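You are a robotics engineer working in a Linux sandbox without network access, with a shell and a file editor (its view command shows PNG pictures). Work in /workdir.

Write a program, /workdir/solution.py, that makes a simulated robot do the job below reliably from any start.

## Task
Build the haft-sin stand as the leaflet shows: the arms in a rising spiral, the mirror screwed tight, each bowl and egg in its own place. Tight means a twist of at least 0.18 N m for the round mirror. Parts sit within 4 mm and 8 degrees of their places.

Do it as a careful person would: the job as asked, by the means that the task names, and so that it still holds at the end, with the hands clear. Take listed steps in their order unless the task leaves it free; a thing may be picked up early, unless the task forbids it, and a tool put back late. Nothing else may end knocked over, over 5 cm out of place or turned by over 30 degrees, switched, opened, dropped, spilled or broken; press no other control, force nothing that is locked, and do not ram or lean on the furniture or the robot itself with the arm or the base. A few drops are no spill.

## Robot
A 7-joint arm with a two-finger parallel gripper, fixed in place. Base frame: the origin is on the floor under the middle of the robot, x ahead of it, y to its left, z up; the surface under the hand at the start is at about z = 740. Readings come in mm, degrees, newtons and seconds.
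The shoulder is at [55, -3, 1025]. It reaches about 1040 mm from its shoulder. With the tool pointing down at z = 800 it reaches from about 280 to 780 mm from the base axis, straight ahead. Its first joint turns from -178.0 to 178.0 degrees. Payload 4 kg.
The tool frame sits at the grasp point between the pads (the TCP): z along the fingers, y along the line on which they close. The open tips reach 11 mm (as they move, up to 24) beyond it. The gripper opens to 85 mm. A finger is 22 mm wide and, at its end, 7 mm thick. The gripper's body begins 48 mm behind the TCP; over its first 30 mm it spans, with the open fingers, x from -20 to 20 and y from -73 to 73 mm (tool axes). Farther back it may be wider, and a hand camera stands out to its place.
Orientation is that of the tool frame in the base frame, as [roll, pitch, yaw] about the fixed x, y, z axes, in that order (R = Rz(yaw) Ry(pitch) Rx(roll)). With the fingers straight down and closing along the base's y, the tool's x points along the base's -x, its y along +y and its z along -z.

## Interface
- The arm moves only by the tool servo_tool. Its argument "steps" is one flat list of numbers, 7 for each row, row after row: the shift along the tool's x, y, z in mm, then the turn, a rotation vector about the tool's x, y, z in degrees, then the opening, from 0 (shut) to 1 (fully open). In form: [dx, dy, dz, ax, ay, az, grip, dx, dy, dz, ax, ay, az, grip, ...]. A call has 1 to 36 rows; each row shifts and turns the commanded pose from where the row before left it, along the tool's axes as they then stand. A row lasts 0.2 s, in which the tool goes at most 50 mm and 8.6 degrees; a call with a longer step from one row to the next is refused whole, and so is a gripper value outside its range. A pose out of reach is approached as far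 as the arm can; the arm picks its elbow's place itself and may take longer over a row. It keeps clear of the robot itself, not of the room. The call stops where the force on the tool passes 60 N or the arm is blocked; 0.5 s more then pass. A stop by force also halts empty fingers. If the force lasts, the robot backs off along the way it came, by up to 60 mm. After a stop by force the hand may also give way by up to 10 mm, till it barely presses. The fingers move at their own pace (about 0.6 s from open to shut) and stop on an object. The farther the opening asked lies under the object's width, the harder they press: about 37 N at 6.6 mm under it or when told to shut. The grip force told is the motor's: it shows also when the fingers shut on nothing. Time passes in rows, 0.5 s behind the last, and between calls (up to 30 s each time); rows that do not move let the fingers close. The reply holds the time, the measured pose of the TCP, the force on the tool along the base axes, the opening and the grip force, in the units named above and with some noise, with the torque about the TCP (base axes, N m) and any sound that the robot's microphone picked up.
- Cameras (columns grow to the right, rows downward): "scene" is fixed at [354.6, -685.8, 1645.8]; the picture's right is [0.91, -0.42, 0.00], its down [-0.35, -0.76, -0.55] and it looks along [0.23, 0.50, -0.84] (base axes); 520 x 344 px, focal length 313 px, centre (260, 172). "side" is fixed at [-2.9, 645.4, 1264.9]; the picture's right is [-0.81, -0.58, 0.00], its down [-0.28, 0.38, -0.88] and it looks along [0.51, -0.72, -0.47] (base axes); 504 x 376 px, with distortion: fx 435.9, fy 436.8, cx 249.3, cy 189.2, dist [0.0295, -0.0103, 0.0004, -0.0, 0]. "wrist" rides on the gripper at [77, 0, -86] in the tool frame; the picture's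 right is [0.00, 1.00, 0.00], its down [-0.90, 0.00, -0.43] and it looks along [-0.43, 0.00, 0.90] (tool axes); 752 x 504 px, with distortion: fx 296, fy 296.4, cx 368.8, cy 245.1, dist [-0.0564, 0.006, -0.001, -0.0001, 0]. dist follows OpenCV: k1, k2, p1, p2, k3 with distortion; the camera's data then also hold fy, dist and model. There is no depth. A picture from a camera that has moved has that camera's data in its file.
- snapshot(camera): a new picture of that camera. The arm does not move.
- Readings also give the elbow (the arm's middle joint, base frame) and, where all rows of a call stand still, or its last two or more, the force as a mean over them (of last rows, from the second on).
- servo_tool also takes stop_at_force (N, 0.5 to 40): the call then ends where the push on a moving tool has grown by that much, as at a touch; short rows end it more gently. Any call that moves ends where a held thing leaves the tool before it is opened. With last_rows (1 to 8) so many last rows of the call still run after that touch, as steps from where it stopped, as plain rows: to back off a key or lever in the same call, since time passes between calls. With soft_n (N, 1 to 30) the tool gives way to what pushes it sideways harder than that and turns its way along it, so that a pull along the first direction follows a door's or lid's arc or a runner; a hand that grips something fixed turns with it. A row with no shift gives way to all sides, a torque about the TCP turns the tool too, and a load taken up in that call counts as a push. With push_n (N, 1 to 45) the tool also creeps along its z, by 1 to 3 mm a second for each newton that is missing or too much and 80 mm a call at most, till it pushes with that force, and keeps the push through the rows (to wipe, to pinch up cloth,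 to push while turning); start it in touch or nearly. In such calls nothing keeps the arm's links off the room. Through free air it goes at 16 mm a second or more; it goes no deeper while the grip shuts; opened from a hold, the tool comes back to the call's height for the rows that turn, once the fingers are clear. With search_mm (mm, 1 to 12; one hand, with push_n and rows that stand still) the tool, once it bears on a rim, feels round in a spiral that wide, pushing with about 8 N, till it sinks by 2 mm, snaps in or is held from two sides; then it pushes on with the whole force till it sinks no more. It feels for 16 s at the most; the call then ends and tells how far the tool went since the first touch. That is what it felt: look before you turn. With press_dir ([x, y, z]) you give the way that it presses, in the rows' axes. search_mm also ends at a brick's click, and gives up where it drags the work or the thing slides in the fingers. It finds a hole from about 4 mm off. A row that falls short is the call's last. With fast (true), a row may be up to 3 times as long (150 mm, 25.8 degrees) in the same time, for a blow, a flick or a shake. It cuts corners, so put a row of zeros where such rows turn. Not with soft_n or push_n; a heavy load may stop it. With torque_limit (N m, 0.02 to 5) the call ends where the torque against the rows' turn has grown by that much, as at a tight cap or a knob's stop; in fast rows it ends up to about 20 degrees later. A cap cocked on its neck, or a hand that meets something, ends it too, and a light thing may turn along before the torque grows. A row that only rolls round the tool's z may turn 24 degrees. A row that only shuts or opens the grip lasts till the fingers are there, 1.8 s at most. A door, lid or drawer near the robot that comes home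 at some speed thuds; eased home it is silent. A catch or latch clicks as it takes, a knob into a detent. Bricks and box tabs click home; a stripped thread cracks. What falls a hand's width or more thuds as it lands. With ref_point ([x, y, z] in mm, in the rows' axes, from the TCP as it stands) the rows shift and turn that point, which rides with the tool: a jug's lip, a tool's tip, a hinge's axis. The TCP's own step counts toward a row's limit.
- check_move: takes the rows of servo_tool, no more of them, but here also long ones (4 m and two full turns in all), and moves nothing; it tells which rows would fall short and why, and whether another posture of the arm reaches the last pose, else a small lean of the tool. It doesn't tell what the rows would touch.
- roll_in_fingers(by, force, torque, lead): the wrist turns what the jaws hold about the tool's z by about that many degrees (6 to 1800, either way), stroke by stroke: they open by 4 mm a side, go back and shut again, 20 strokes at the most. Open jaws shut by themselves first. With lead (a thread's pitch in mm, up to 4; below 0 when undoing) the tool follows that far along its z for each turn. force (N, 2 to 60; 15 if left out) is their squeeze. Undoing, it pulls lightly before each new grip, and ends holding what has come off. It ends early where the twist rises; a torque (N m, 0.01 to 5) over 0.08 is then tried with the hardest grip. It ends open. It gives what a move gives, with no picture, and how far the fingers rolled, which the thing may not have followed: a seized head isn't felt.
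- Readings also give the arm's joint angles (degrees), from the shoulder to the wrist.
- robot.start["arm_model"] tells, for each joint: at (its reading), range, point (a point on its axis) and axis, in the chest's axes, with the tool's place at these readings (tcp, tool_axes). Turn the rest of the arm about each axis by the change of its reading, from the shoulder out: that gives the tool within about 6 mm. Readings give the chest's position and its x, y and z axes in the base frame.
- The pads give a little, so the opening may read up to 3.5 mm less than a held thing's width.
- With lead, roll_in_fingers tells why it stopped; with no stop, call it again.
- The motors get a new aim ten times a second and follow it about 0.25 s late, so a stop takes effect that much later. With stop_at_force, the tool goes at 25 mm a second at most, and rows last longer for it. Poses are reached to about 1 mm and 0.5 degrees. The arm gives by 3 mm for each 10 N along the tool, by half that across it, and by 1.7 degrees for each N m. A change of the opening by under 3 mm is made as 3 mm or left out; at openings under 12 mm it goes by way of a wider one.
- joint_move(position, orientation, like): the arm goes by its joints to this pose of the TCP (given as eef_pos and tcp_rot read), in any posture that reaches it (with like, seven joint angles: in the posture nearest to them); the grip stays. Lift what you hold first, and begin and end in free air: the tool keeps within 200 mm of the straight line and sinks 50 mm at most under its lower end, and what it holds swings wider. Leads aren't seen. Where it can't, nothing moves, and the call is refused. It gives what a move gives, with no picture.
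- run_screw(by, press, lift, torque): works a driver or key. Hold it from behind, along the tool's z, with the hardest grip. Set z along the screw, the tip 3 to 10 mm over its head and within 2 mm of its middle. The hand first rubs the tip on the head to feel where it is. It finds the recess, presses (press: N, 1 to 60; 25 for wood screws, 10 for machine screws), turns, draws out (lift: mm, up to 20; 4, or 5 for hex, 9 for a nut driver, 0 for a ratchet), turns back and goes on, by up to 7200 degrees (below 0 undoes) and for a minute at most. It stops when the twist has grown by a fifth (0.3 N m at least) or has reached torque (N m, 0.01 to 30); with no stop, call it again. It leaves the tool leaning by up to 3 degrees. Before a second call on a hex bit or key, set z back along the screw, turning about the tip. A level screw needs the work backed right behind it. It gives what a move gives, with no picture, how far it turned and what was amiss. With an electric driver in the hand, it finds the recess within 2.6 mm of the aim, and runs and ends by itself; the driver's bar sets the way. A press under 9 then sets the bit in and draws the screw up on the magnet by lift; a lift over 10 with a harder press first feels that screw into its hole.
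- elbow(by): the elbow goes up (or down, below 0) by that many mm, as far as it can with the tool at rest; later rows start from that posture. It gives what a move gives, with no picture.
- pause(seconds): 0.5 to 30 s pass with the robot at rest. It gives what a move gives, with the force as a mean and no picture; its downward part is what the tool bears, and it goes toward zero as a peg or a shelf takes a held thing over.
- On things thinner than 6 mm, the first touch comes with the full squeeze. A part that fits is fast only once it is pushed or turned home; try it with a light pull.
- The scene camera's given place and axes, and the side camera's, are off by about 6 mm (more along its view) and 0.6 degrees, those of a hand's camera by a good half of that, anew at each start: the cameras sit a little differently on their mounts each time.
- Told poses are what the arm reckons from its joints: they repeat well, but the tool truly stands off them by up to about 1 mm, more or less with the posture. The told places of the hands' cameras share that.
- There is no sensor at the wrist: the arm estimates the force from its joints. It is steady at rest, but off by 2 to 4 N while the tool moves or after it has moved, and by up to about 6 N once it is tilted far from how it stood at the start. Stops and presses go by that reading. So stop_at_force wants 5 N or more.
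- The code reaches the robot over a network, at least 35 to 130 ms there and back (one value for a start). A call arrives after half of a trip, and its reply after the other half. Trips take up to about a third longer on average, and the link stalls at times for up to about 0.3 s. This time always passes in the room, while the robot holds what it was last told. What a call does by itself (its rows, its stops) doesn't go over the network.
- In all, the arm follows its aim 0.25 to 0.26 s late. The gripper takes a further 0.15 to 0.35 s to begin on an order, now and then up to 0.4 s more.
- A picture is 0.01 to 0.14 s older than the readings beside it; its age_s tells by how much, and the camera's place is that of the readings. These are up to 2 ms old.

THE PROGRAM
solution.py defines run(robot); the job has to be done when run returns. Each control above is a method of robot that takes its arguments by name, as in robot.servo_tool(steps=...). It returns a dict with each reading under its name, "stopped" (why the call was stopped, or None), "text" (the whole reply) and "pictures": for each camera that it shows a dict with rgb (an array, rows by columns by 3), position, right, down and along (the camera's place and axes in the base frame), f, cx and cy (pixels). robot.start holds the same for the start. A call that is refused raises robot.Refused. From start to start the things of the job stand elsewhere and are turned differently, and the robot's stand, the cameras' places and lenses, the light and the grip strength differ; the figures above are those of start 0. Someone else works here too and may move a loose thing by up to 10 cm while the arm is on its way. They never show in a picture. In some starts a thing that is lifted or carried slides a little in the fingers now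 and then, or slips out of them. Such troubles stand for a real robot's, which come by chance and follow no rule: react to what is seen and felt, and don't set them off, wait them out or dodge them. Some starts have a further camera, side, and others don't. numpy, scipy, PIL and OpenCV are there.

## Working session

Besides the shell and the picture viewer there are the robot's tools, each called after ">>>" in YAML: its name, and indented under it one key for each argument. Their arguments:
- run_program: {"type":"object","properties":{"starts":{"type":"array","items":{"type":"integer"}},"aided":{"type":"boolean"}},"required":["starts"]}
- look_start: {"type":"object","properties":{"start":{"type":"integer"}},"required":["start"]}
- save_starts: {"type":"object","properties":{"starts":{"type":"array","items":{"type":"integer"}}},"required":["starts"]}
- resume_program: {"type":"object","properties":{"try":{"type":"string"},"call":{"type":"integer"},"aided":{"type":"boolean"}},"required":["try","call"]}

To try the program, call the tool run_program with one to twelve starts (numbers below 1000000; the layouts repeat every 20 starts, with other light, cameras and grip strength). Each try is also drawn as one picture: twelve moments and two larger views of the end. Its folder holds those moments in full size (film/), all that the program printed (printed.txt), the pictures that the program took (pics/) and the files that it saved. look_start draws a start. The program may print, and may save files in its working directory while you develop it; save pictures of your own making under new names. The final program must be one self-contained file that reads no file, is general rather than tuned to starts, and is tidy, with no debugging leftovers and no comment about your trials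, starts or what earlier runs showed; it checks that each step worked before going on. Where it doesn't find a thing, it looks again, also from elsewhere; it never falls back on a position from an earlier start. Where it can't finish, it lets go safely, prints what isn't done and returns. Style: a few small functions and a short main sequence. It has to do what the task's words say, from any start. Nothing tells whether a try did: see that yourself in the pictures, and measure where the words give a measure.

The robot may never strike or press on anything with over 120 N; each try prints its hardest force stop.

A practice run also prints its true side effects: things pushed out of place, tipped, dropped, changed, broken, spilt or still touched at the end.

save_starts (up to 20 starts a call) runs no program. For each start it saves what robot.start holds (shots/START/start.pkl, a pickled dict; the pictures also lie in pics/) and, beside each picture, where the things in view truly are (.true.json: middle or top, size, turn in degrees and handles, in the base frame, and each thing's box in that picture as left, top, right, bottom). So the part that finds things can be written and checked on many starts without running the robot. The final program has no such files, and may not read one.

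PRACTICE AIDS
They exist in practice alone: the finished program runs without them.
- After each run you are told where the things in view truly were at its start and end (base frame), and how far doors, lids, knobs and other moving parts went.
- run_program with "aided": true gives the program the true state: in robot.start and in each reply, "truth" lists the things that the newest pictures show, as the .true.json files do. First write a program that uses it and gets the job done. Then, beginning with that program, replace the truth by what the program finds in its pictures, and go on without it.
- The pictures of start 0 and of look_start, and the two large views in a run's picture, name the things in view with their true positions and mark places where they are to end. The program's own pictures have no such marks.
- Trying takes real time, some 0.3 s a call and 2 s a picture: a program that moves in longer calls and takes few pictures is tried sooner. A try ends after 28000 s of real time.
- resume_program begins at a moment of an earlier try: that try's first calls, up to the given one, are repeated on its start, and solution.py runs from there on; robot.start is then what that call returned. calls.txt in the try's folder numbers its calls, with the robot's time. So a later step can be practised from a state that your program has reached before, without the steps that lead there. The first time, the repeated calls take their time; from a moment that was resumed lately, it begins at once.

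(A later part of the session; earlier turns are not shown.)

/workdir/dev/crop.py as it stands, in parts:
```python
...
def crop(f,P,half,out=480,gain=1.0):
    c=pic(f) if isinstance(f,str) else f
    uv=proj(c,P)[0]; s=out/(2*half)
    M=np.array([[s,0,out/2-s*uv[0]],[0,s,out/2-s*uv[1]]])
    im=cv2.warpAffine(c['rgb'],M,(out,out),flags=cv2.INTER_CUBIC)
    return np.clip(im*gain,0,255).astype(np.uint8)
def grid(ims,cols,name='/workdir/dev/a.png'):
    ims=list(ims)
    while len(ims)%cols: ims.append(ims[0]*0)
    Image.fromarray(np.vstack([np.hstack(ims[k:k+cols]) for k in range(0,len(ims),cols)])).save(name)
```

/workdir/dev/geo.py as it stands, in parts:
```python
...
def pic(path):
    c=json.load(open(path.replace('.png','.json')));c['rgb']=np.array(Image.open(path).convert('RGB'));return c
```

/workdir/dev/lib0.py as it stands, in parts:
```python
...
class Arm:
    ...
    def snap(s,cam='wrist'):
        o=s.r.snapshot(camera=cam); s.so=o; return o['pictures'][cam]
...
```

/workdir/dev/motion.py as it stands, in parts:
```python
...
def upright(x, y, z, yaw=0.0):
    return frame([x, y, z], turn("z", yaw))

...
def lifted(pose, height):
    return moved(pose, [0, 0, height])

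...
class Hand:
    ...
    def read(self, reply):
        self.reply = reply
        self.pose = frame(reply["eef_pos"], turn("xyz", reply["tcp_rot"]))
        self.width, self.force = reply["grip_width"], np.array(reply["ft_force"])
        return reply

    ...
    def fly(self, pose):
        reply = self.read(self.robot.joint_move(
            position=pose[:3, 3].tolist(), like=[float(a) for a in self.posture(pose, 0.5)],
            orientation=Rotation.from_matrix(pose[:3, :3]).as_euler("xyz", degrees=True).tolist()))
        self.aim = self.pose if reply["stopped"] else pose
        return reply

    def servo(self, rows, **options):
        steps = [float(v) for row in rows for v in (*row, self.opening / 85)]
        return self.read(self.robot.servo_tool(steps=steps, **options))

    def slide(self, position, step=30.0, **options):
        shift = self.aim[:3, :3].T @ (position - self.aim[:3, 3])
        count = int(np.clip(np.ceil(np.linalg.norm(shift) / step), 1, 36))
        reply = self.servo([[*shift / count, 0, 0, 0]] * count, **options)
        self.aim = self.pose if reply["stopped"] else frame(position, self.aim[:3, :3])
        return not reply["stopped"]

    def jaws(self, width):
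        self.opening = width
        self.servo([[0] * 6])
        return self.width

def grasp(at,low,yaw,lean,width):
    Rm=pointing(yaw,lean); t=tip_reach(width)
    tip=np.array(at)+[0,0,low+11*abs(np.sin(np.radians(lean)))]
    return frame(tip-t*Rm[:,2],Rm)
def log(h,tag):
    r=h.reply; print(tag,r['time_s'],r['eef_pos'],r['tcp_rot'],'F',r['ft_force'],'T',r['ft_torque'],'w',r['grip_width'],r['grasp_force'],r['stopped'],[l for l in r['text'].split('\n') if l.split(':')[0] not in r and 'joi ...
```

```bash
cd /workdir; cat dev/fit0.py; cat dev/m3.py; cat dev/t2.py; cat dev/geo.py dev/truth.py dev/crop.py
```

```text
import sys;sys.path.insert(0,'/workdir/dev')
from geo import *
from crop import grid
from scipy.spatial.transform import Rotation as Rot
from scipy.optimize import least_squares
from scipy.ndimage import map_coordinates
class V:
    def __init__(s,c):
        s.c=c; s.rgb=c['rgb']; s.im=cv2.GaussianBlur(c['rgb'].astype(np.float32),(0,0),.6)
        s.R0=Rot.from_matrix(Rc(c)).as_matrix(); s.p0=np.array(c['position'],float); s.set(np.zeros(6))
    def set(s,e):
        s.p=s.p0+s.R0.T@e[:3]; s.R=Rot.from_rotvec(e[3:]/100).as_matrix()@s.R0
    def proj(s,P):
        q=(P-s.p)@s.R.T; x=q[...,0]/q[...,2]; y=q[...,1]/q[...,2]; r2=x*x+y*y; k1,k2,p1,p2,k3=s.c['dist']
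        f=1+k1*r2+k2*r2*r2
        return np.stack([s.c['f']*(x*f+2*p1*x*y+p2*(r2+2*x*x))+s.c['cx'],s.c['fy']*(y*f+p1*(r2+2*y*y)+2*p2*x*y)+s.c['cy']],-1)-.5
    def sample(s,uv):
        return np.stack([map_coordinates(s.im[...,k],[uv[...,1],uv[...,0]],order=1,mode='nearest') for k in range(3)],-1)
    def edges(s,P,N,reach):
        uv=s.proj(P); T=np.cross(N,[0,0,1.]); t=s.proj(P+.1*T)-uv; n=np.c_[t[:,1],-t[:,0]]; n/=np.linalg.norm(n,axis=1)[:,None]
        o=np.arange(-reach-1,reach+1.01,.25); pr=s.sample(uv[:,None]+o[None,:,None]*n[:,None])
        g=np.linalg.norm(pr[:,4:]-pr[:,:-4],axis=2); o=o[2:-2]; k=g.argmax(1); 
        w=np.clip(g-.7*g.max(1)[:,None],0,None)*(np.abs(o-o[k][:,None])<1.1); d=(w*o).sum(1)/(w.sum(1)+1e-9)
        ok=(g.max(1)>10)&(uv[:,0]>5)&(uv[:,0]<746)&(uv[:,1]>5)&((uv[:,1]<290)|((np.abs(uv[:,0]-369)<95)&(uv[:,1]<445)))&(np.abs(d)<reach)
        return uv+d[:,None]*n,n,ok
def circle(c,r,n=36,sg=1):
    a=np.arange(n)*2*np.pi/n; N=np.c_[np.cos(a),np.sin(a),0*a]; return np.array(c)+r*N,sg*N
def poly(V_,n,sg=1,m=.15):
    P=[];N=[]
    for a,b in zip(V_,np.roll(V_,-1,0)):
        t=np.linspace(m,1-m,n)[:,None]; P.append(a+(b-a)*t); d=(b-a)/np.linalg.norm(b-a); N.append(np.tile([sg*d[1],-sg*d[0],0],(n,1)))
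    return np.vstack(P),np.vstack(N)
def hept(r,z,a0=0):
    a=a0+(np.arange(7)+.5)*2*np.pi/7; return np.c_[r/np.cos(np.pi/7)*np.cos(a),r/np.cos(np.pi/7)*np.sin(a),np.full(7,z)]
def place(parts,x,y,yaw):
    R=Rot.from_euler('z',yaw,degrees=True).as_matrix()
    return np.vstack([p[0] for p in parts])@R.T+[x,y,0],np.vstack([p[1] for p in parts])@R.T
def fit(views,model,x0,reaches,cam=None,far=False):
    x=np.array(x0,float); n=len(x)
    if cam is None: x=np.r_[x,np.zeros(6)]
    for reach in reaches:
        obs=[]
        for v in views:
            v.set(x[n:] if cam is None else cam); P,N=model(x[:n]); t,nn,ok=v.edges(P,N,reach)
            if far: ok&=((P-v.p)*N).sum(1)>-3
            obs.append((t,nn,ok))
        def f(x):
            P,N=model(x[:n]); r=[]
            for v,(t,nn,ok) in zip(views,obs):
                if cam is None: v.set(x[n:])
                r.append(((v.proj(P[ok])-t[ok])*nn[ok]).sum(1))
            return np.concatenate(r+[(x[:n]-x0)*1e-3])
        r=least_squares(f,x,loss='cauchy',f_scale=max(.3,reach/6)); x=r.x
    print('n',len(r.fun),'med',np.median(np.abs(r.fun)).round(3))
    return x
def draw(v,P,half=None,out=480,ctr=None):
    uv=v.proj(P); c=(uv.min(0)+uv.max(0))/2 if ctr is None else v.proj(np.array(ctr,float)); half=half or (uv.max(0)-uv.min(0)).max()*.6; s=out/(2*half)
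    im=cv2.warpAffine(v.rgb,np.array([[s,0,out/2-s*c[0]],[0,s,out/2-s*c[1]]]),(out,out),flags=cv2.INTER_CUBIC)
    for q in (uv-c)*s+out/2: cv2.circle(im,(int(q[0]*16),int(q[1]*16)),20,(255,0,255),-1,cv2.LINE_AA,4)
    return im
def views(run,ks): return [V(pic('/workdir/runs/%s/pics/%03d_wrist.png'%(run,k))) for k in ks]
from fit0 import *
np.set_printoptions(precision=2,suppress=True)
cam=np.array([1.98,-.87,.9,.14,-.23,-.42])
A=np.arange(48)*2*np.pi/48
def lathe(pr): return np.vstack([np.c_[r*np.cos(A),r*np.sin(A),0*A+z] for r,z in pr])
def outline(v,pieces):
    H=[cv2.convexHull(v.proj(p).astype(np.float32),returnPoints=False)[:,0] for p in pieces]; out=[]
    for k,(p,h) in enumerate(zip(pieces,H)):
        uv=v.proj(p)
        for a,b in zip(h,np.roll(h,-1)):
            d=uv[b]-uv[a]; L=np.linalg.norm(d); n=max(1,int(L/2.5))
            if L<.3: continue
            for t in (np.arange(n)+.5)/n:
                q=uv[a]+t*d
                if all(j==k or cv2.pointPolygonTest(v.proj(pieces[j])[H[j]].astype(np.float32),(float(q[0]),float(q[1])),True)<-2 for j in range(len(pieces))): out.append((k,a,b,t,d[1]/L,-d[0]/L))
    return np.array(out)
def pts(pieces,o):
    off=np.r_[0,np.cumsum([len(p) for p in pieces])][o[:,0].astype(int)]; P=np.vstack(pieces)
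    return P[off+o[:,1].astype(int)]*(1-o[:,3:4])+P[off+o[:,2].astype(int)]*o[:,3:4]
def fit2(vs,model,x0,reaches):
    x=np.array(x0,float)
    for reach in reaches:
        obs=[]
        for v in vs:
            v.set(cam); pc=model(x); ol=outline(v,pc); uv=v.proj(pts(pc,ol)); n=ol[:,4:]
            o=np.arange(-reach-1,reach+1.01,.25); pr=cv2.cvtColor((v.sample(uv[:,None]+o[None,:,None]*n[:,None])/255).astype(np.float32),cv2.COLOR_RGB2Lab)*[.5,1,1]
            g=np.linalg.norm(pr[:,4:]-pr[:,:-4],axis=2); o=o[2:-2]; k=g.argmax(1)
            w=np.clip(g-.7*g.max(1)[:,None],0,None)*(np.abs(o-o[k][:,None])<1.1); d=(w*o).sum(1)/(w.sum(1)+1e-9)
            ok=(g.max(1)>3)&(np.abs(d)<reach); obs.append((ol[ok],(uv+d[:,None]*n)[ok]))
        f=lambda x: np.concatenate([((v.proj(pts(model(x),ol))-t)*ol[:,4:]).sum(1) for v,(ol,t) in zip(vs,obs)]+[(x-x0)*.05])
        r=least_squares(f,x,loss='cauchy',f_scale=max(.3,reach/6)); x=r.x
    print('med',np.median(np.abs(r.fun)).round(2),x); return x
def show(v,pc): return draw(v,pts(pc,outline(v,pc))[::2],out=380)
def mirror(x):
    X,Y,yaw,zc,R,t,rs,zs=x
    d=lathe([(R-1.5,-t),(R,-t/3),(R,t/3),(R-1.5,t)])[:,[0,2,1]]+[0,0,zc]; s=lathe([(rs,746),(rs,zs),(5,zs+10)])
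    Q=Rot.from_euler('z',yaw,degrees=True).as_matrix()
    return [p@Q.T+[X,Y,0] for p in (d,s)]
vm=views('005_start0',[73,76,78,65])+views('007_start0',[117,119,114])+views('006_start0',[45])
x=fit2(vm,mirror,[406,-449,95,795,24,3,13,762],[6,4,3,2,1.5,1.5]); ims=[show(v,mirror(x)) for v in vm[:5]]
Z=np.array([758,762,766,770,775,780,785,790,795,798.5,800])
def egg(x): return [lathe(list(zip(x[2:13],Z)))+[x[0],x[1],0],lathe([(x[13],746),(x[14],758)])+[x[0],x[1],0]]
ve=views('006_start0',[45,47])+views('007_start0',[117])+views('005_start0',[65,68])
x=fit2(ve,egg,[318,-298,9,12.5,14.7,16,16.3,15.8,14.3,12,8.8,5,1.5,10.5,11.2],[6,4,3,2,1.5,1.5]); ims+=[show(v,egg(x)) for v in ve[:3]]
Zb=np.array([753,756,760,765,770,775,778])
def bowl(x): return [lathe(list(zip(x[2:9],Zb)))+[x[0],x[1],0],lathe([(x[9],746),(x[10],753)])+[x[0],x[1],0]]
vb=views('006_start0',[45,47])+views('005_start0',[86,65,68,71])
x=fit2(vb,bowl,[478.5,-300.5,18,22,25,27,28,28,28,16,17.3],[4,3,2,1.5,1.5]); ims+=[show(v,bowl(x)) for v in vb[:2]]
grid(ims,5)
from motion import *
from geo import load
from truth import truth
class R: start=load(0)
h=Hand(R)
inv=np.linalg.inv
def grasp(at,low,yaw,lean,width):
    Rm=pointing(yaw,lean); t=tip_reach(width)
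    tip=np.array(at)+[0,0,low+11*abs(np.sin(np.radians(lean)))]
    return frame(tip-t*Rm[:,2],Rm)
def arm_posts(T):
    c=[(0,17),(82,23.5)]+[(x,5) for x in range(20,60,7)]
    return [[*apply(T,np.array([x,0,0.]))[:2],r,T[2,3]+14] for x,r in c]
for i in range(20):
    T=truth(i); b=[t for t in T if 'base' in t['name']][0]
    post=np.array([*b['centre'][:2],0])+50*unit(b['yaw']+90); front=b['yaw']-90
    arms=[upright(*(np.array([*t['centre'][:2],746])-44.25*unit(t['yaw'])),t['yaw']) for t in T if 'arm' in t['name']]
    slots=[upright(*post[:2],774+14*k,front+k*360/7) for k in range(7)]
    P=np.array([[*post[:2],11,873],[*post[:2],2.5,887]])
    hp=hand_points(26)
    G=[(s,l,grasp([43-l*.1*s,0,0],1.5,180 if s>0 else 0,l*s,10)) for s in (1,-1) for l in range(-40,41,5)]  # l>0: body leans away from hub
    okp=np.array([[h.posture(a@g) is not None and h.posture(lifted(a@g,30)) is not None for s,l,g in G] for a in arms])
    oks=np.array([[h.posture(a@g) is not None and h.posture(lifted(a@g,897-a[2,3])) is not None and clearance(apply(a@g,hp),P)>5 for s,l,g in G] for a in slots])
    cost=np.array([[min([abs(l) for (s,l,g),o in zip(G,p&q) if o]+[999]) for q in oks] for p in okp])
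    from scipy.optimize import linear_sum_assignment as lsa
    r,c=lsa(cost.T**2)
    out=[]
    for order in (range(7),):
      for k in order:
        posts=sum([arm_posts(s) for s in slots],[])+[[*post[:2],24,946]]
        tops=[57,33,41,60,61,40,36]
        for j in order:
            if j==k: break
            q=apply(slots[j],np.array([82,0,6.])); posts+=[[*q[:2],28,q[2]+32],[*q[:2],22,q[2]+tops[j]]]
        posts=np.array(posts); q=apply(slots[k],np.array([82,0,6.])); hp=hand_points(65); best=[]
        for l in range(-30,31,5):
            for y in range(0,360,10):
                g=grasp(q,21-abs(l)*.12,y,l,56)
                if h.posture(g) is None or h.posture(lifted(g,30)) is None: continue
                cl=clearance(apply(g,hp),posts); best.append((min(cl,8)-abs(l)*.1,round(cl),l))
        out.append(tuple(int(v) for v in max(best)[1:]) if best else None)
    print(i,'arm leans',cost.T[r,c],'bowls',out)
import pickle, numpy as np, cv2, json
from PIL import Image
def load(i): return pickle.load(open(f'/workdir/shots/{i}/start.pkl','rb'))
def K(c): return np.array([[c['f'],0,c['cx']],[0,c.get('fy',c['f']),c['cy']],[0,0,1.]])
def D(c): return np.array(c.get('dist',[0,0,0,0,0]),float)
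def Rc(c): return np.array([c['right'],c['down'],c['along']],float)
def ray(c,uv):
    uv=np.array(uv,float).reshape(-1,1,2)
    n=cv2.undistortPointsIter(uv,K(c),D(c),None,None,(3,50,1e-9)).reshape(-1,2) if hasattr(cv2,'undistortPointsIter') else cv2.undistortPoints(uv,K(c),D(c)).reshape(-1,2)
    return np.c_[n,np.ones(len(n))]@Rc(c)
def onz(c,uv,z):
    d=ray(c,uv);p=np.array(c['position'],float)
    return p+d*((z-p[2])/d[:,2:3])
def proj(c,P):
    P=np.array(P,float).reshape(-1,3)
    q=(P-np.array(c['position']))@Rc(c).T
    return cv2.projectPoints(q,np.zeros(3),np.zeros(3),K(c),D(c))[0].reshape(-1,2)
def tri(cs,uvs):
    A=np.zeros((3,3));b=np.zeros(3)
    for c,uv in zip(cs,uvs):
        d=ray(c,uv)[0];d/=np.linalg.norm(d);M=np.eye(3)-np.outer(d,d);A+=M;b+=M@np.array(c['position'])
    return np.linalg.solve(A,b)
def pic(path):
    c=json.load(open(path.replace('.png','.json')));c['rgb']=np.array(Image.open(path).convert('RGB'));return c
import json,numpy as np
def truth(i):
    T={}
    for c in ('scene','wrist','side'):
        for t in json.load(open(f'/workdir/shots/{i%20}/pics/000_{c}.true.json'))['things']:
            T[(t['name'],tuple(t['centre']))]=t
    return list(T.values())
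if __name__=='__main__':
  for i in range(20):
    T=truth(i); b=[t for t in T if 'base' in t['name']][0]
    a=np.radians(b['yaw']+90); post=np.array(b['centre'][:2])+47*np.array([np.cos(a),np.sin(a)])
    r=lambda p: np.hypot(p[0]-60,p[1]); az=lambda p: np.degrees(np.arctan2(p[1],p[0]-60))
    arms=[t for t in T if 'arm' in t['name']]; bo=[t for t in T if 'bowl' in t['name']]; eg=[t for t in T if 'egg' in t['name']]
    print(i,'post r %.0f az %.0f rel %.0f'%(r(post),az(post),b['yaw']+90-az(post)),'arms r',sorted(int(r(t['centre'])) for t in arms),'az %.0f..%.0f'%(min(az(t['centre']) for t in arms),max(az(t['centre']) for t in arms)),'rel',sorted(int((t['yaw']-az(t['centre'])+180)%360-180) for t in arms),'bowls r %.0f..%.0f az %.0f'%(min(r(t['centre']) for t in bo),max(r(t['centre']) for t in bo),min(az(t['centre']) for t in bo)),'egg %.0f %.0f'%(r(eg[0]['centre']),az(eg[0]['centre'])))
import sys;sys.path.insert(0,'/workdir/dev')
from geo import *
def crop(f,P,half,out=480,gain=1.0):
    c=pic(f) if isinstance(f,str) else f
    uv=proj(c,P)[0]; s=out/(2*half)
    M=np.array([[s,0,out/2-s*uv[0]],[0,s,out/2-s*uv[1]]])
    im=cv2.warpAffine(c['rgb'],M,(out,out),flags=cv2.INTER_CUBIC)
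    return np.clip(im*gain,0,255).astype(np.uint8)
def grid(ims,cols,name='/workdir/dev/a.png'):
    ims=list(ims)
    while len(ims)%cols: ims.append(ims[0]*0)
    Image.fromarray(np.vstack([np.hstack(ims[k:k+cols]) for k in range(0,len(ims),cols)])).save(name)
```

```bash
cd /workdir; cat runs/009_start0/printed.txt | tail -80; ls runs/009_start0/pics | tail -30
```

```text
turn 0 2.8 328.2 [628.3, -97.2, 908.8] [179.8, 0.2, -99.8] F [0.4, 1.6, 3.5] T [-0.39, 0.0, 0.16] w 27.6 36.7 None []
turn 1 3.0 347.6 [627.1, -96.7, 909.0] [179.7, 0.2, -45.9] F [0.7, -3.0, -0.9] T [0.17, 0.25, 0.04] w 27.6 36.6 stopped in row 3: the torque grew by the amount asked; the commanded pose is now the measured one []
pause 349.2 [627.2, -96.7, 909.0] [179.7, 0.2, -45.9] F [1.0, -2.5, -1.2] T [0.15, 0.24, 0.04] w 27.6 36.8 None []
more 3.0 350.7 [627.2, -96.6, 909.0] [179.7, 0.2, -47.6] F [0.2, -1.6, -0.6] T [-0.08, 0.01, 0.16] w 27.6 37.2 None []
more 3.0 352.0 [627.2, -96.6, 909.0] [179.7, 0.2, -49.8] F [-0.5, -1.0, 0.2] T [-0.1, -0.08, 0.15] w 27.6 36.9 None []
more 3.0 353.4 [627.3, -96.6, 909.0] [179.7, 0.2, -51.9] F [0.5, -0.5, 0.1] T [0.15, 0.03, 0.07] w 27.6 36.5 None []
more 3.0 354.8 [627.3, -96.5, 909.0] [179.7, 0.2, -54.0] F [0.8, -0.2, 0.2] T [-0.05, 0.13, 0.12] w 27.6 36.5 None []
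more 3.0 356.2 [627.4, -96.5, 909.0] [179.7, 0.2, -55.8] F [0.7, -0.3, 0.4] T [-0.1, 0.07, 0.18] w 27.6 36.7 None []
more 3.0 357.5 [627.4, -96.5, 909.0] [179.7, 0.2, -57.9] F [0.9, 0.4, 0.9] T [-0.18, 0.08, 0.12] w 27.6 36.7 None []
more 3.0 358.9 [627.5, -96.4, 909.0] [179.7, 0.2, -59.7] F [1.2, 0.1, 0.8] T [-0.13, 0.23, 0.03] w 27.6 36.8 None []
more 3.0 360.3 [627.5, -96.4, 909.0] [179.7, 0.2, -61.8] F [1.2, -0.7, -0.4] T [0.18, 0.18, -0.05] w 27.6 36.8 None []
more 3.1 361.7 [627.3, -96.2, 909.1] [179.7, 0.2, -63.9] F [0.7, -0.5, -0.9] T [-0.06, 0.18, 0.01] w 27.6 36.8 None []
more 3.1 363.1 [627.4, -96.2, 909.1] [179.7, 0.2, -65.6] F [1.3, -0.3, -1.5] T [-0.08, 0.19, 0.16] w 27.6 37.2 None []
more 3.1 364.4 [627.4, -96.2, 909.1] [179.7, 0.2, -67.6] F [1.6, 1.1, -1.9] T [-0.05, 0.17, 0.09] w 27.6 37.0 None []
more 3.0 365.8 [627.5, -96.1, 909.0] [179.7, 0.2, -69.8] F [1.8, 2.4, -1.6] T [-0.31, 0.06, 0.14] w 27.6 36.8 None []
more 3.0 367.2 [627.5, -96.1, 909.0] [179.7, 0.3, -71.8] F [2.0, 1.6, -1.5] T [-0.08, 0.02, 0.14] w 27.6 36.9 None []
more 3.0 368.6 [627.6, -96.1, 909.0] [179.7, 0.3, -73.9] F [1.7, 1.0, -0.8] T [-0.09, 0.03, 0.28] w 27.6 36.3 None []
open 370.1 [627.3, -97.2, 909.1] [179.7, 0.3, -73.9] F [0.0, -0.2, -0.6] T [0.0, 0.08, 0.09] w 66.8 0.1 None []
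173_wrist.json
173_wrist.png
189_wrist.json
189_wrist.png
191_wrist.json
191_wrist.png
```

```bash
cd /workdir/dev; python3 -c "
from crop import *
ims=[]
for k in (173,189,191):
    c=pic('/workdir/runs/009_start0/pics/%d_wrist.png'%k)
    ims.append(crop(c,[628,-98,915],130,out=560))
grid(ims,3)
"; cat /workdir/runs/009_start0/calls.txt | tail -42 | cut -c1-200
```

```text
116 286.1 s servo_tool
117 288.3 s servo_tool
118 290.1 s servo_tool
119 290.2 s snapshot
120 299.0 s joint_move
121 300.2 s servo_tool
122 302.4 s servo_tool
123 304.5 s servo_tool
124 306.7 s servo_tool
125 308.5 s servo_tool
126 308.6 s snapshot
127 317.4 s joint_move
128 319.3 s servo_tool
129 322.3 s servo_tool
130 325.2 s servo_tool
131 328.2 s servo_tool
132 330.1 s servo_tool
133 338.9 s joint_move
134 340.5 s servo_tool
135 343.5 s servo_tool
136 346.4 s servo_tool
137 347.6 s servo_tool
138 349.2 s pause
139 349.2 s snapshot
140 350.7 s servo_tool
141 352.0 s servo_tool
142 353.4 s servo_tool
143 354.8 s servo_tool
144 356.2 s servo_tool
145 357.5 s servo_tool
146 358.9 s servo_tool
147 360.3 s servo_tool
148 361.7 s servo_tool
149 363.1 s servo_tool
150 364.4 s servo_tool
151 365.8 s servo_tool
152 367.2 s servo_tool
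153 368.6 s servo_tool
154 368.6 s snapshot
155 370.1 s servo_tool
156 370.1 s snapshot
157 371.5 s servo_tool
```

View /workdir/dev/a.png

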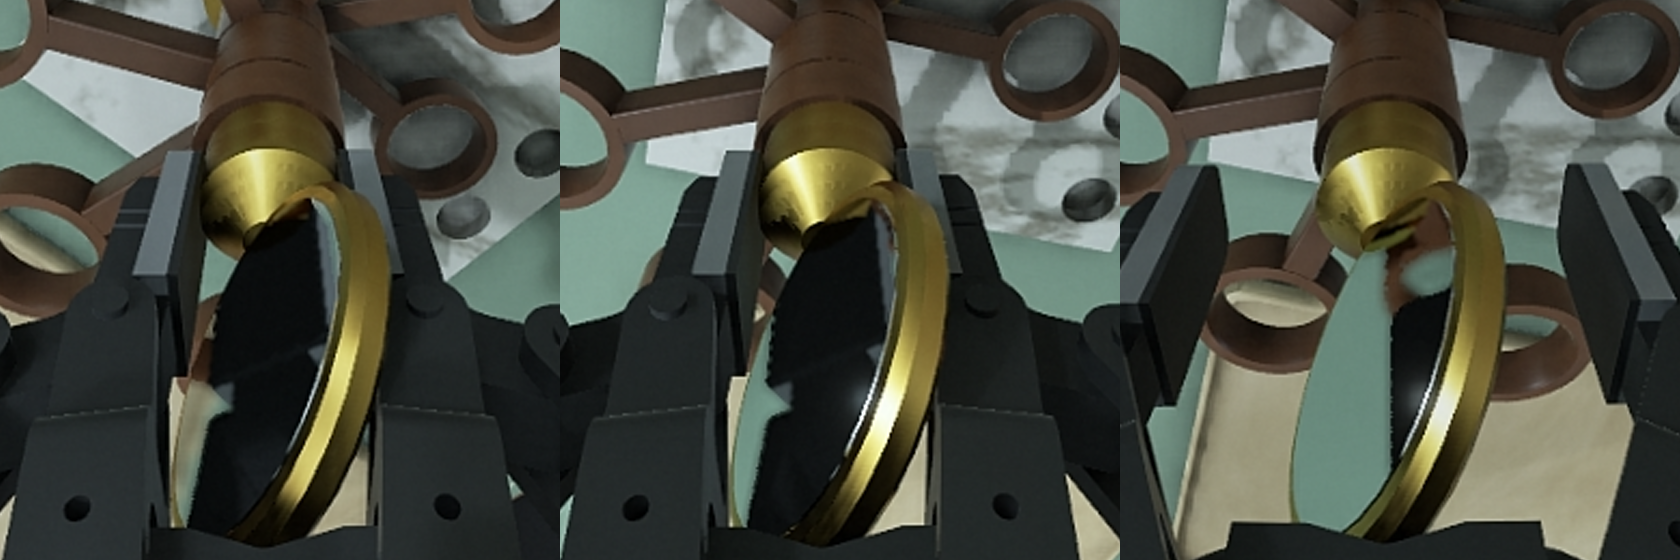

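```bash
cd /workdir; cp dev/motion.py solution.py; cat >> solution.py <<'EOF'
def run(robot):
    h=Hand(robot); snap=lambda: robot.snapshot(camera='wrist')
    h.opening=66
    post=np.array([627.6,-97.4,0]); g=grasp([0,0,0],8,0,0,28)
    s=upright(*post[:2],877,121)
    h.fly(lifted(s@g,70)); snap()
    h.slide((s@g)[:3,3]); snap(); h.jaws(0); log(h,'grip'); snap()
    for j in range(28):
        h.servo([[0,0,0,0,0,2.5]]*4+[[0]*6]*3,torque_limit=.6); log(h,'more %d'%j)
        if j%7==6: snap()
        if h.reply['stopped']: break
    snap()
    h.jaws(66); log(h,'open'); snap()
    h.aim=h.pose; h.slide(h.pose[:3,3]+[0,0,90])
EOF
```

```text
(no output)
```

>>> resume_program:
  try: "009_start0"
  call: 157

```text
start 0: the program ran to its end; ended at 443 s after 42 calls; force stops 0; side effects: none; picture: runs/010_start0/film.png
truly, at the start (base frame, mm): marble base middle [578.0, -100.0, 814.0], turned -88.0 degrees; ring arm middle [412.0, 252.0, 753.0], turned 180.0 degrees; ring arm middle [410.0, 189.0, 753.0], turned 0.0 degrees; ring arm middle [412.0, 126.0, 753.0], turned 180.0 degrees; ring arm middle [410.0, 315.0, 753.0], turned 0.0 degrees; ring arm middle [577.0, 315.0, 753.0], turned 180.0 degrees; ring arm middle [574.0, 252.0, 753.0], turned 0.0 degrees; ring arm middle [576.0, 188.0, 753.0], turned 180.0 degrees; small bowl of garlic middle [582.0, -464.0, 776.0], turned -85.0 degrees; small bowl of wheat sprouts middle [487.0, -386.0, 774.0], turned -85.0 degrees; small bowl of samanu pudding middle [566.0, -292.0, 762.0], turned -85.0 degrees; small bowl of senjed berries middle [391.0, -308.0, 766.0], turned -85.0 degrees; small bowl of apple middle [495.0, -472.0, 776.0], turned -85.0 degrees; small bowl of sumac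 middle [574.0, -378.0, 766.0], turned -85.0 degrees; small bowl of coins middle [479.0, -300.0, 764.0], turned -85.0 degrees; red painted egg middle [330.0, -432.0, 773.0], turned -85.0 degrees
truly, at the end (base frame, mm): marble base middle [578.0, -100.0, 814.0], turned -88.0 degrees; ring arm middle [585.0, -101.0, 783.0], turned -177.0 degrees; ring arm middle [603.0, -134.0, 797.0], turned -126.0 degrees; ring arm middle [640.0, -141.0, 811.0], turned -74.0 degrees; ring arm middle [668.0, -116.0, 825.0], turned -24.0 degrees; ring arm middle [667.0, -78.0, 838.0], turned 28.0 degrees; ring arm middle [636.0, -55.0, 851.0], turned 79.0 degrees; ring arm middle [600.0, -65.0, 865.0], turned 130.0 degrees; small bowl of garlic middle [582.0, -464.0, 776.0], turned -85.0 degrees; small bowl of wheat sprouts middle [487.0, -386.0, 774.0], turned -85.0 degrees; small bowl of samanu pudding middle [566.0, -292.0, 762.0], turned -85.0 degrees; small bowl of senjed berries middle [391.0, -308.0, 766.0], turned -85.0 degrees; small bowl of apple middle [495.0, -472.0, 776.0], turned -85.0 degrees; small bowl of sumac middle [574.0, -378.0, 766.0], turned -85.0 degrees; small bowl of coins middle [479.0, -300.0, 764.0], turned -85.0 degrees; red painted egg middle [330.0, -432.0, 773.0], turned -85.0 degrees
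6 37.0 None []
more 8 402.1 [629.0, -97.4, 909.3] [-179.9, 0.1, 31.0] F [5.2, 0.7, -0.9] T [0.09, 0.29, -0.01] w 27.6 36.2 None []
more 9 404.1 [629.1, -97.6, 909.3] [-179.9, 0.1, 21.1] F [4.9, 0.7, -1.5] T [0.07, 0.35, 0.11] w 27.6 36.7 None []
more 10 406.1 [629.0, -97.6, 909.3] [-179.9, 0.1, 11.1] F [4.9, -0.1, -0.6] T [0.05, 0.53, 0.15] w 27.6 36.6 None []
more 11 408.0 [629.0, -97.7, 909.3] [-179.9, 0.0, 1.0] F [7.2, -2.2, -0.2] T [0.2, 0.26, 0.1] w 27.6 36.7 None []
more 12 410.0 [629.0, -97.9, 909.3] [-179.9, 0.0, -9.1] F [6.9, -1.4, -0.2] T [0.25, 0.39, 0.07] w 27.6 36.6 None []
more 13 412.0 [628.9, -98.1, 909.2] [-179.9, 0.0, -18.9] F [6.2, -0.7, -0.8] T [-0.05, 0.26, 0.09] w 27.6 36.7 None []
more 14 414.1 [628.8, -98.6, 909.1] [-179.9, -0.1, -28.9] F [6.4, -0.2, -1.4] T [-0.13, 0.14, 0.1] w 27.6 36.5 None []
more 15 416.0 [628.7, -98.7, 909.1] [-179.9, -0.1, -39.0] F [6.2, -2.0, -2.3] T [0.12, 0.27, 0.17] w 27.6 36.2 None []
more 16 418.0 [628.6, -98.8, 909.0] [180.0, -0.1, -49.2] F [5.8, -2.3, -0.5] T [-0.08, 0.18, 0.09] w 27.6 36.9 None []
more 17 420.0 [628.4, -98.9, 909.0] [-180.0, -0.1, -58.9] F [4.5, -1.4, -0.8] T [-0.27, 0.35, 0.12] w 27.6 37.0 None []
more 18 421.9 [628.3, -99.0, 909.0] [-180.0, -0.1, -69.2] F [3.4, -2.8, -1.1] T [-0.14, 0.18, 0.18] w 27.6 36.4 None []
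more 19 423.9 [628.3, -98.6, 908.9] [-180.0, -0.1, -78.9] F [3.7, -2.4, -1.0] T [0.04, 0.37, 0.1] w 27.6 36.5 None []
more 20 425.9 [628.1, -98.7, 908.9] [180.0, -0.1, -89.1] F [3.2, -2.2, -0.5] T [0.1, 0.19, 0.03] w 27.6 36.9 None []
more 21 428.0 [627.9, -98.6, 908.9] [180.0, -0.1, -99.0] F [4.1, -1.8, -1.9] T [0.07, 0.21, 0.19] w 27.6 36.7 None []
more 22 430.0 [627.8, -98.6, 908.8] [180.0, -0.1, -109.1] F [2.9, -2.8, -1.1] T [0.15, 0.22, 0.02] w 27.6 37.0 None []
more 23 431.9 [627.4, -98.6, 908.8] [180.0, -0.1, -119.0] F [5.3, -3.6, -0.4] T [0.12, 0.33, 0.12] w 27.6 36.8 None []
more 24 433.9 [627.3, -98.5, 908.8] [-180.0, -0.1, -129.1] F [-0.4, -3.2, -0.1] T [-0.2, 0.24, 0.22] w 27.6 36.8 None []
more 25 435.9 [627.2, -98.4, 908.8] [-180.0, -0.1, -138.7] F [-0.5, -4.0, 0.5] T [0.06, 0.07, 0.08] w 27.6 36.4 None []
more 26 437.9 [627.1, -98.3, 908.7] [-180.0, -0.1, -148.9] F [-1.2, -3.5, -0.8] T [-0.01, -0.02, 0.18] w 27.6 36.9 None []
more 27 439.8 [627.0, -98.1, 908.7] [180.0, -0.1, -159.2] F [-0.6, -3.9, -0.6] T [0.04, 0.09, 0.25] w 27.6 36.8 None []
open 441.2 [627.5, -97.2, 908.7] [180.0, -0.1, -159.2] F [1.0, -1.0, 0.0] T [-0.09, 0.25, 0.06] w 65.6 0.2 None []
```

```bash
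cd /workdir/dev; head -12 ../runs/010_start0/printed.txt; python3 -c "
from crop import *
import glob
ims=[]
for f in sorted(glob.glob('/workdir/runs/010_start0/pics/*_wrist.png'))[-9:]:
    c=pic(f); print(f)
    ims.append(crop(c,[628,-98,900],110,out=440))
grid(ims,3)
"
```

```text
grip 384.1 [627.6, -96.9, 909.4] [-179.9, 0.1, 121.0] F [1.9, -0.3, 0.4] T [0.1, 0.35, 0.18] w 27.6 36.5 None []
more 0 386.2 [627.8, -96.8, 909.4] [-179.9, 0.1, 111.0] F [2.4, 0.8, 0.2] T [0.08, 0.06, 0.09] w 27.6 36.7 None []
more 1 388.2 [627.9, -96.7, 909.4] [-179.9, 0.1, 101.1] F [2.7, 0.7, -0.4] T [0.19, 0.26, 0.08] w 27.6 37.0 None []
more 2 390.1 [628.1, -96.7, 909.4] [-179.9, 0.1, 91.0] F [2.9, 0.6, 0.2] T [-0.17, 0.2, 0.2] w 27.6 36.6 None []
more 3 392.1 [628.2, -96.6, 909.3] [-179.9, 0.1, 81.3] F [3.4, 0.9, -0.9] T [-0.1, 0.21, 0.24] w 27.6 37.1 None []
more 4 394.1 [628.4, -96.6, 909.3] [-179.9, 0.1, 71.1] F [1.8, 1.2, -0.9] T [-0.09, -0.1, 0.06] w 27.6 36.5 None []
more 5 396.1 [628.6, -96.7, 909.3] [-179.9, 0.1, 61.2] F [5.2, 0.8, -0.9] T [0.05, 0.14, 0.03] w 27.6 36.3 None []
more 6 398.1 [628.7, -96.8, 909.2] [-179.9, 0.1, 51.1] F [4.6, -0.3, -1.2] T [0.07, 0.16, 0.07] w 27.6 37.0 None []
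more 7 400.1 [628.9, -97.2, 909.3] [-179.9, 0.1, 41.1] F [5.3, 0.5, -0.2] T [0.18, 0.37, 0.19] w 27.6 37.0 None []
more 8 402.1 [629.0, -97.4, 909.3] [-179.9, 0.1, 31.0] F [5.2, 0.7, -0.9] T [0.09, 0.29, -0.01] w 27.6 36.2 None []
more 9 404.1 [629.1, -97.6, 909.3] [-179.9, 0.1, 21.1] F [4.9, 0.7, -1.5] T [0.07, 0.35, 0.11] w 27.6 36.7 None []
more 10 406.1 [629.0, -97.6, 909.3] [-179.9, 0.1, 11.1] F [4.9, -0.1, -0.6] T [0.05, 0.53, 0.15] w 27.6 36.6 None []
/workdir/runs/010_start0/pics/197_wrist.png
/workdir/runs/010_start0/pics/199_wrist.png
/workdir/runs/010_start0/pics/201_wrist.png
/workdir/runs/010_start0/pics/209_wrist.png
/workdir/runs/010_start0/pics/218_wrist.png
/workdir/runs/010_start0/pics/227_wrist.png
/workdir/runs/010_start0/pics/235_wrist.png
/workdir/runs/010_start0/pics/236_wrist.png
/workdir/runs/010_start0/pics/238_wrist.png
```

View /workdir/dev/a.png

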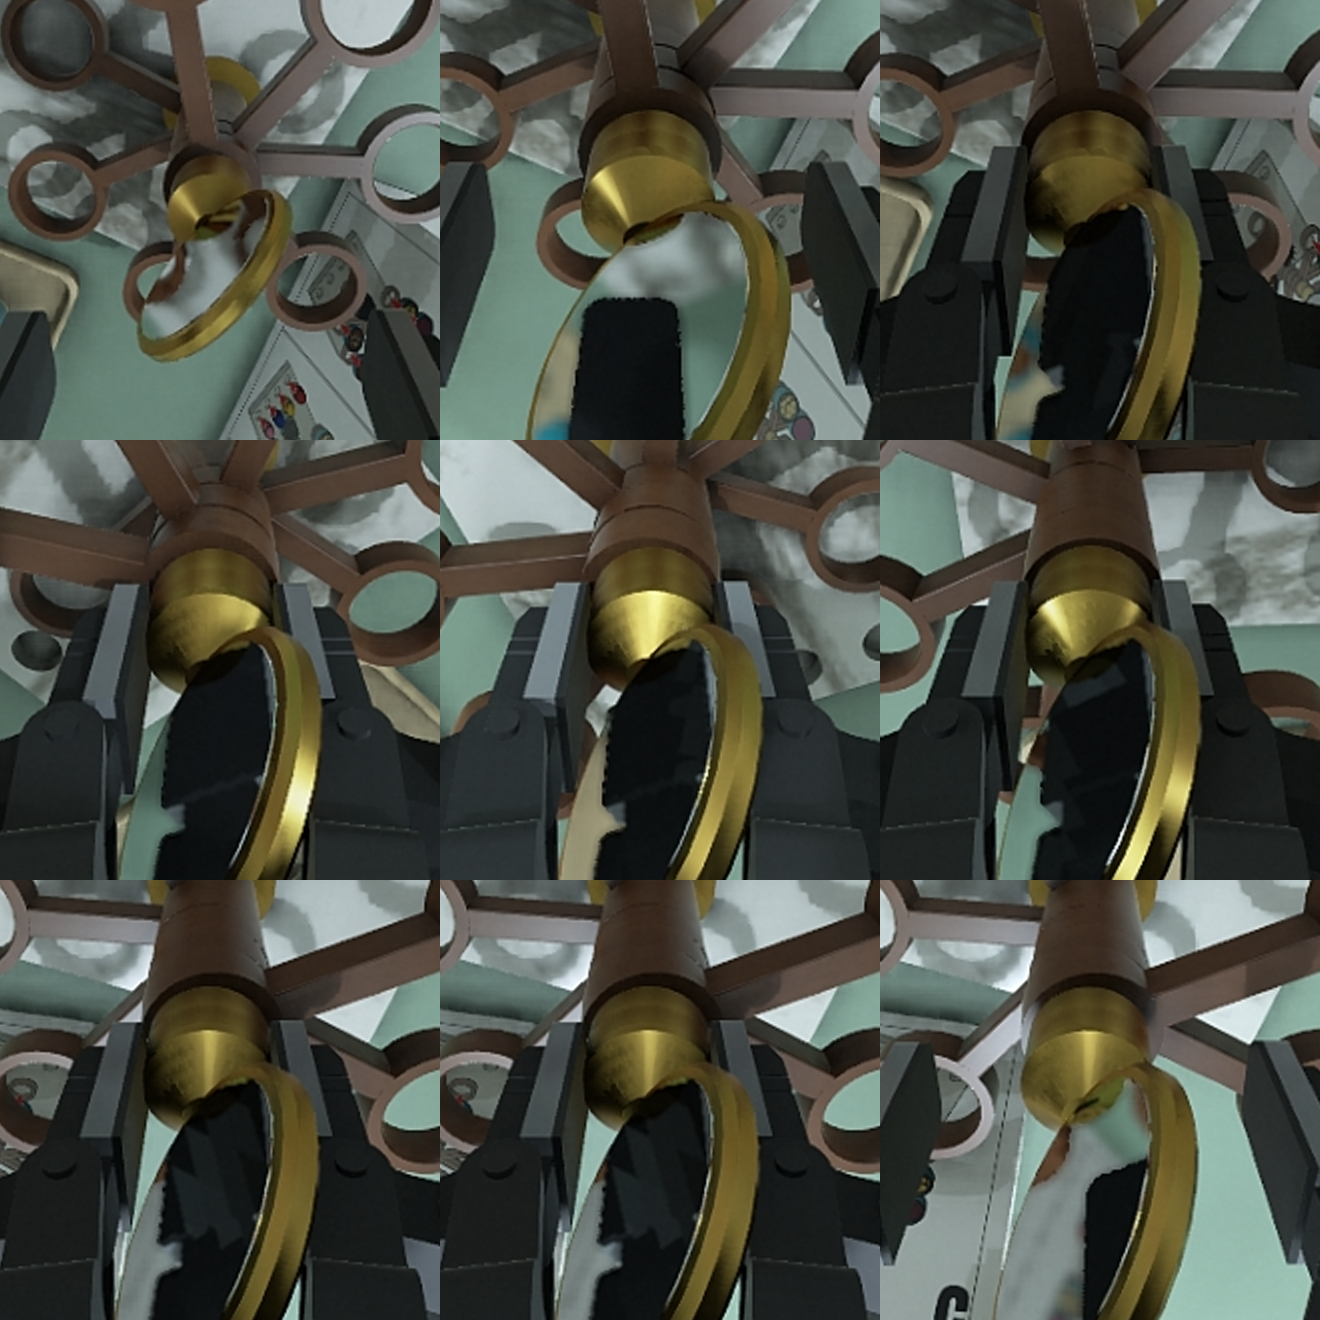

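```bash
cd /workdir; tail -3 runs/010_start0/calls.txt; cp dev/motion.py solution.py; cat >> solution.py <<'EOF'
def run(robot):
    h=Hand(robot); snap=lambda: robot.snapshot(camera='wrist')
    h.opening=66
    post=np.array([627.6,-97.4,0]); g=grasp([0,0,0],8,0,0,28)
    s=upright(*post[:2],876.3,2)
    h.fly(lifted(s@g,70))
    h.slide((s@g)[:3,3]); snap(); h.jaws(0); log(h,'grip')
    for k in range(14):
        for j in range(4 if k==0 else 6):
            h.servo([[0,0,0,0,0,7.5]]*4+[[0]*6]*2,torque_limit=.5); log(h,'more %d %d'%(k,j))
            if h.reply['stopped']: break
        if h.reply['stopped']: break
        z=h.pose[2,3]
        h.jaws(66); h.fly(lifted(upright(*post[:2],0,62)@g,z-g[2,3])); h.jaws(0); snap()
    h.read(robot.pause(seconds=1)); log(h,'pause'); snap()
    h.jaws(66); log(h,'open'); snap()
    h.aim=h.pose; h.slide(h.pose[:3,3]+[0,0,90])
EOF
```

```text
197 441.2 s servo_tool
198 441.3 s snapshot
199 443.2 s servo_tool
```

>>> resume_program:
  try: "010_start0"
  call: 199

```text
start 0: the program ran to its end; ended at 776 s after 147 calls; force stops 0; side effects: none; picture: runs/011_start0/film.png
truly, at the start (base frame, mm): marble base middle [578.0, -100.0, 814.0], turned -88.0 degrees; ring arm middle [412.0, 252.0, 753.0], turned 180.0 degrees; ring arm middle [410.0, 189.0, 753.0], turned 0.0 degrees; ring arm middle [412.0, 126.0, 753.0], turned 180.0 degrees; ring arm middle [410.0, 315.0, 753.0], turned 0.0 degrees; ring arm middle [577.0, 315.0, 753.0], turned 180.0 degrees; ring arm middle [574.0, 252.0, 753.0], turned 0.0 degrees; ring arm middle [576.0, 188.0, 753.0], turned 180.0 degrees; small bowl of garlic middle [582.0, -464.0, 776.0], turned -85.0 degrees; small bowl of wheat sprouts middle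 [487.0, -386.0, 774.0], turned -85.0 degrees; small bowl of samanu pudding middle [566.0, -292.0, 762.0], turned -85.0 degrees; small bowl of senjed berries middle [391.0, -308.0, 766.0], turned -85.0 degrees; small bowl of apple middle [495.0, -472.0, 776.0], turned -85.0 degrees; small bowl of sumac middle [574.0, -378.0, 766.0], turned -85.0 degrees; small bowl of coins middle [479.0, -300.0, 764.0], turned -85.0 degrees; red painted egg middle [330.0, -432.0, 773.0], turned -85.0 degrees
truly, at the end (base frame, mm): marble base middle [578.0, -100.0, 814.0], turned -88.0 degrees; ring arm middle [584.0, -101.0, 783.0], turned -177.0 degrees; ring arm middle [602.0, -134.0, 797.0], turned -126.0 degrees; ring arm middle [640.0, -140.0, 811.0], turned -74.0 degrees; ring arm middle [668.0, -116.0, 824.0], turned -24.0 degrees; ring arm middle [667.0, -78.0, 838.0], turned 28.0 degrees; ring arm middle [636.0, -55.0, 851.0], turned 79.0 degrees; ring arm middle [599.0, -65.0, 865.0], turned 131.0 degrees; small bowl of garlic middle [582.0, -464.0, 776.0], turned -85.0 degrees; small bowl of wheat sprouts middle [487.0, -386.0, 774.0], turned -85.0 degrees; small bowl of samanu pudding middle [566.0, -292.0, 762.0], turned -85.0 degrees; small bowl of senjed berries middle [391.0, -308.0, 766.0], turned -85.0 degrees; small bowl of apple middle [495.0, -472.0, 776.0], turned -85.0 degrees; small bowl of sumac middle [574.0, -378.0, 766.0], turned -85.0 degrees; small bowl of coins middle [479.0, -300.0, 764.0], turned -85.0 degrees; red painted egg middle [330.0, -432.0, 773.0], turned -85.0 degrees
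10 5 691.2 [627.7, -97.7, 907.0] [-180.0, -0.1, -117.9] F [0.1, -0.4, 0.0] T [-0.04, 0.15, -0.06] w 50.0 30.9 None []
more 11 0 705.7 [628.1, -97.6, 907.7] [-179.9, 0.0, 31.9] F [1.5, -1.4, -0.8] T [0.06, 0.23, -0.03] w 27.6 36.1 None []
more 11 1 707.9 [628.1, -97.7, 907.7] [-179.9, 0.0, 2.0] F [0.1, -0.5, -1.4] T [0.13, 0.0, 0.11] w 27.6 37.3 None []
more 11 2 709.7 [628.1, -97.9, 907.6] [-179.9, 0.1, -28.3] F [0.6, -0.7, -0.3] T [-0.01, 0.14, -0.08] w 27.6 36.8 None []
more 11 3 711.8 [628.0, -98.0, 907.4] [180.0, 0.1, -58.4] F [-1.0, -2.8, -1.7] T [-0.04, 0.36, 0.16] w 27.6 37.1 None []
more 11 4 713.6 [627.8, -98.1, 907.3] [-180.0, 0.1, -88.0] F [0.9, -2.0, -0.9] T [-0.18, 0.56, 0.05] w 27.6 36.7 None []
more 11 5 715.4 [627.6, -98.0, 907.2] [180.0, 0.1, -118.2] F [0.2, -3.3, -1.5] T [0.01, 0.34, 0.13] w 27.6 37.0 None []
more 12 0 728.8 [627.8, -97.7, 907.5] [179.9, 0.1, 32.0] F [0.3, -0.6, 1.4] T [-0.15, 0.18, 0.23] w 27.6 35.8 None []
more 12 1 730.6 [627.8, -97.6, 907.4] [179.9, 0.1, 1.8] F [1.1, -0.9, 3.3] T [-0.09, 0.11, 0.09] w 27.6 36.5 None []
more 12 2 732.4 [627.8, -97.5, 907.4] [179.9, 0.1, -28.2] F [1.4, -1.2, 0.1] T [0.02, -0.02, -0.07] w 27.6 37.3 None []
more 12 3 734.1 [627.9, -97.5, 907.3] [179.9, 0.1, -57.9] F [1.2, 0.1, -0.5] T [-0.14, 0.26, 0.05] w 27.6 36.5 None []
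more 12 4 735.9 [628.0, -97.5, 907.2] [179.9, 0.1, -87.9] F [0.7, 0.0, -0.2] T [-0.05, 0.35, 0.06] w 27.6 36.4 None []
more 12 5 737.7 [628.1, -97.5, 907.1] [179.9, 0.2, -117.9] F [2.3, -0.6, -1.2] T [0.0, 0.41, -0.03] w 27.6 36.9 None []
more 13 0 751.2 [627.9, -97.5, 907.4] [-179.9, 0.0, 32.0] F [2.9, -1.1, 2.6] T [-0.09, 0.31, 0.12] w 27.2 37.4 None []
more 13 1 753.1 [627.9, -97.6, 907.3] [-179.9, -0.1, 1.9] F [4.0, -1.5, 1.9] T [-0.02, 0.21, 0.2] w 27.2 36.4 None []
more 13 2 754.8 [627.8, -97.7, 907.2] [-179.9, -0.1, -28.2] F [5.2, -1.8, 1.4] T [0.01, 0.2, 0.0] w 27.2 36.6 None []
more 13 3 756.6 [627.8, -97.7, 907.1] [-179.9, -0.1, -57.9] F [1.5, -1.2, -0.6] T [0.1, 0.26, 0.06] w 27.2 37.0 None []
more 13 4 758.4 [627.7, -97.7, 907.0] [-179.9, -0.1, -87.9] F [1.5, -1.0, -1.2] T [-0.21, 0.21, -0.11] w 27.2 36.7 None []
more 13 5 760.6 [627.8, -97.7, 906.9] [180.0, -0.1, -118.2] F [0.4, 0.4, -0.1] T [-0.3, -0.06, 0.12] w 27.2 36.4 None []
pause 773.5 [627.8, -97.7, 907.5] [179.9, -0.1, 61.8] F [1.4, -1.5, 2.6] T [0.07, -0.08, 0.17] w 27.6 36.8 None []
open 774.8 [627.7, -97.7, 907.4] [-180.0, -0.2, 61.8] F [0.3, -1.2, 2.7] T [0.09, -0.06, 0.21] w 66.0 0.1 None []
```

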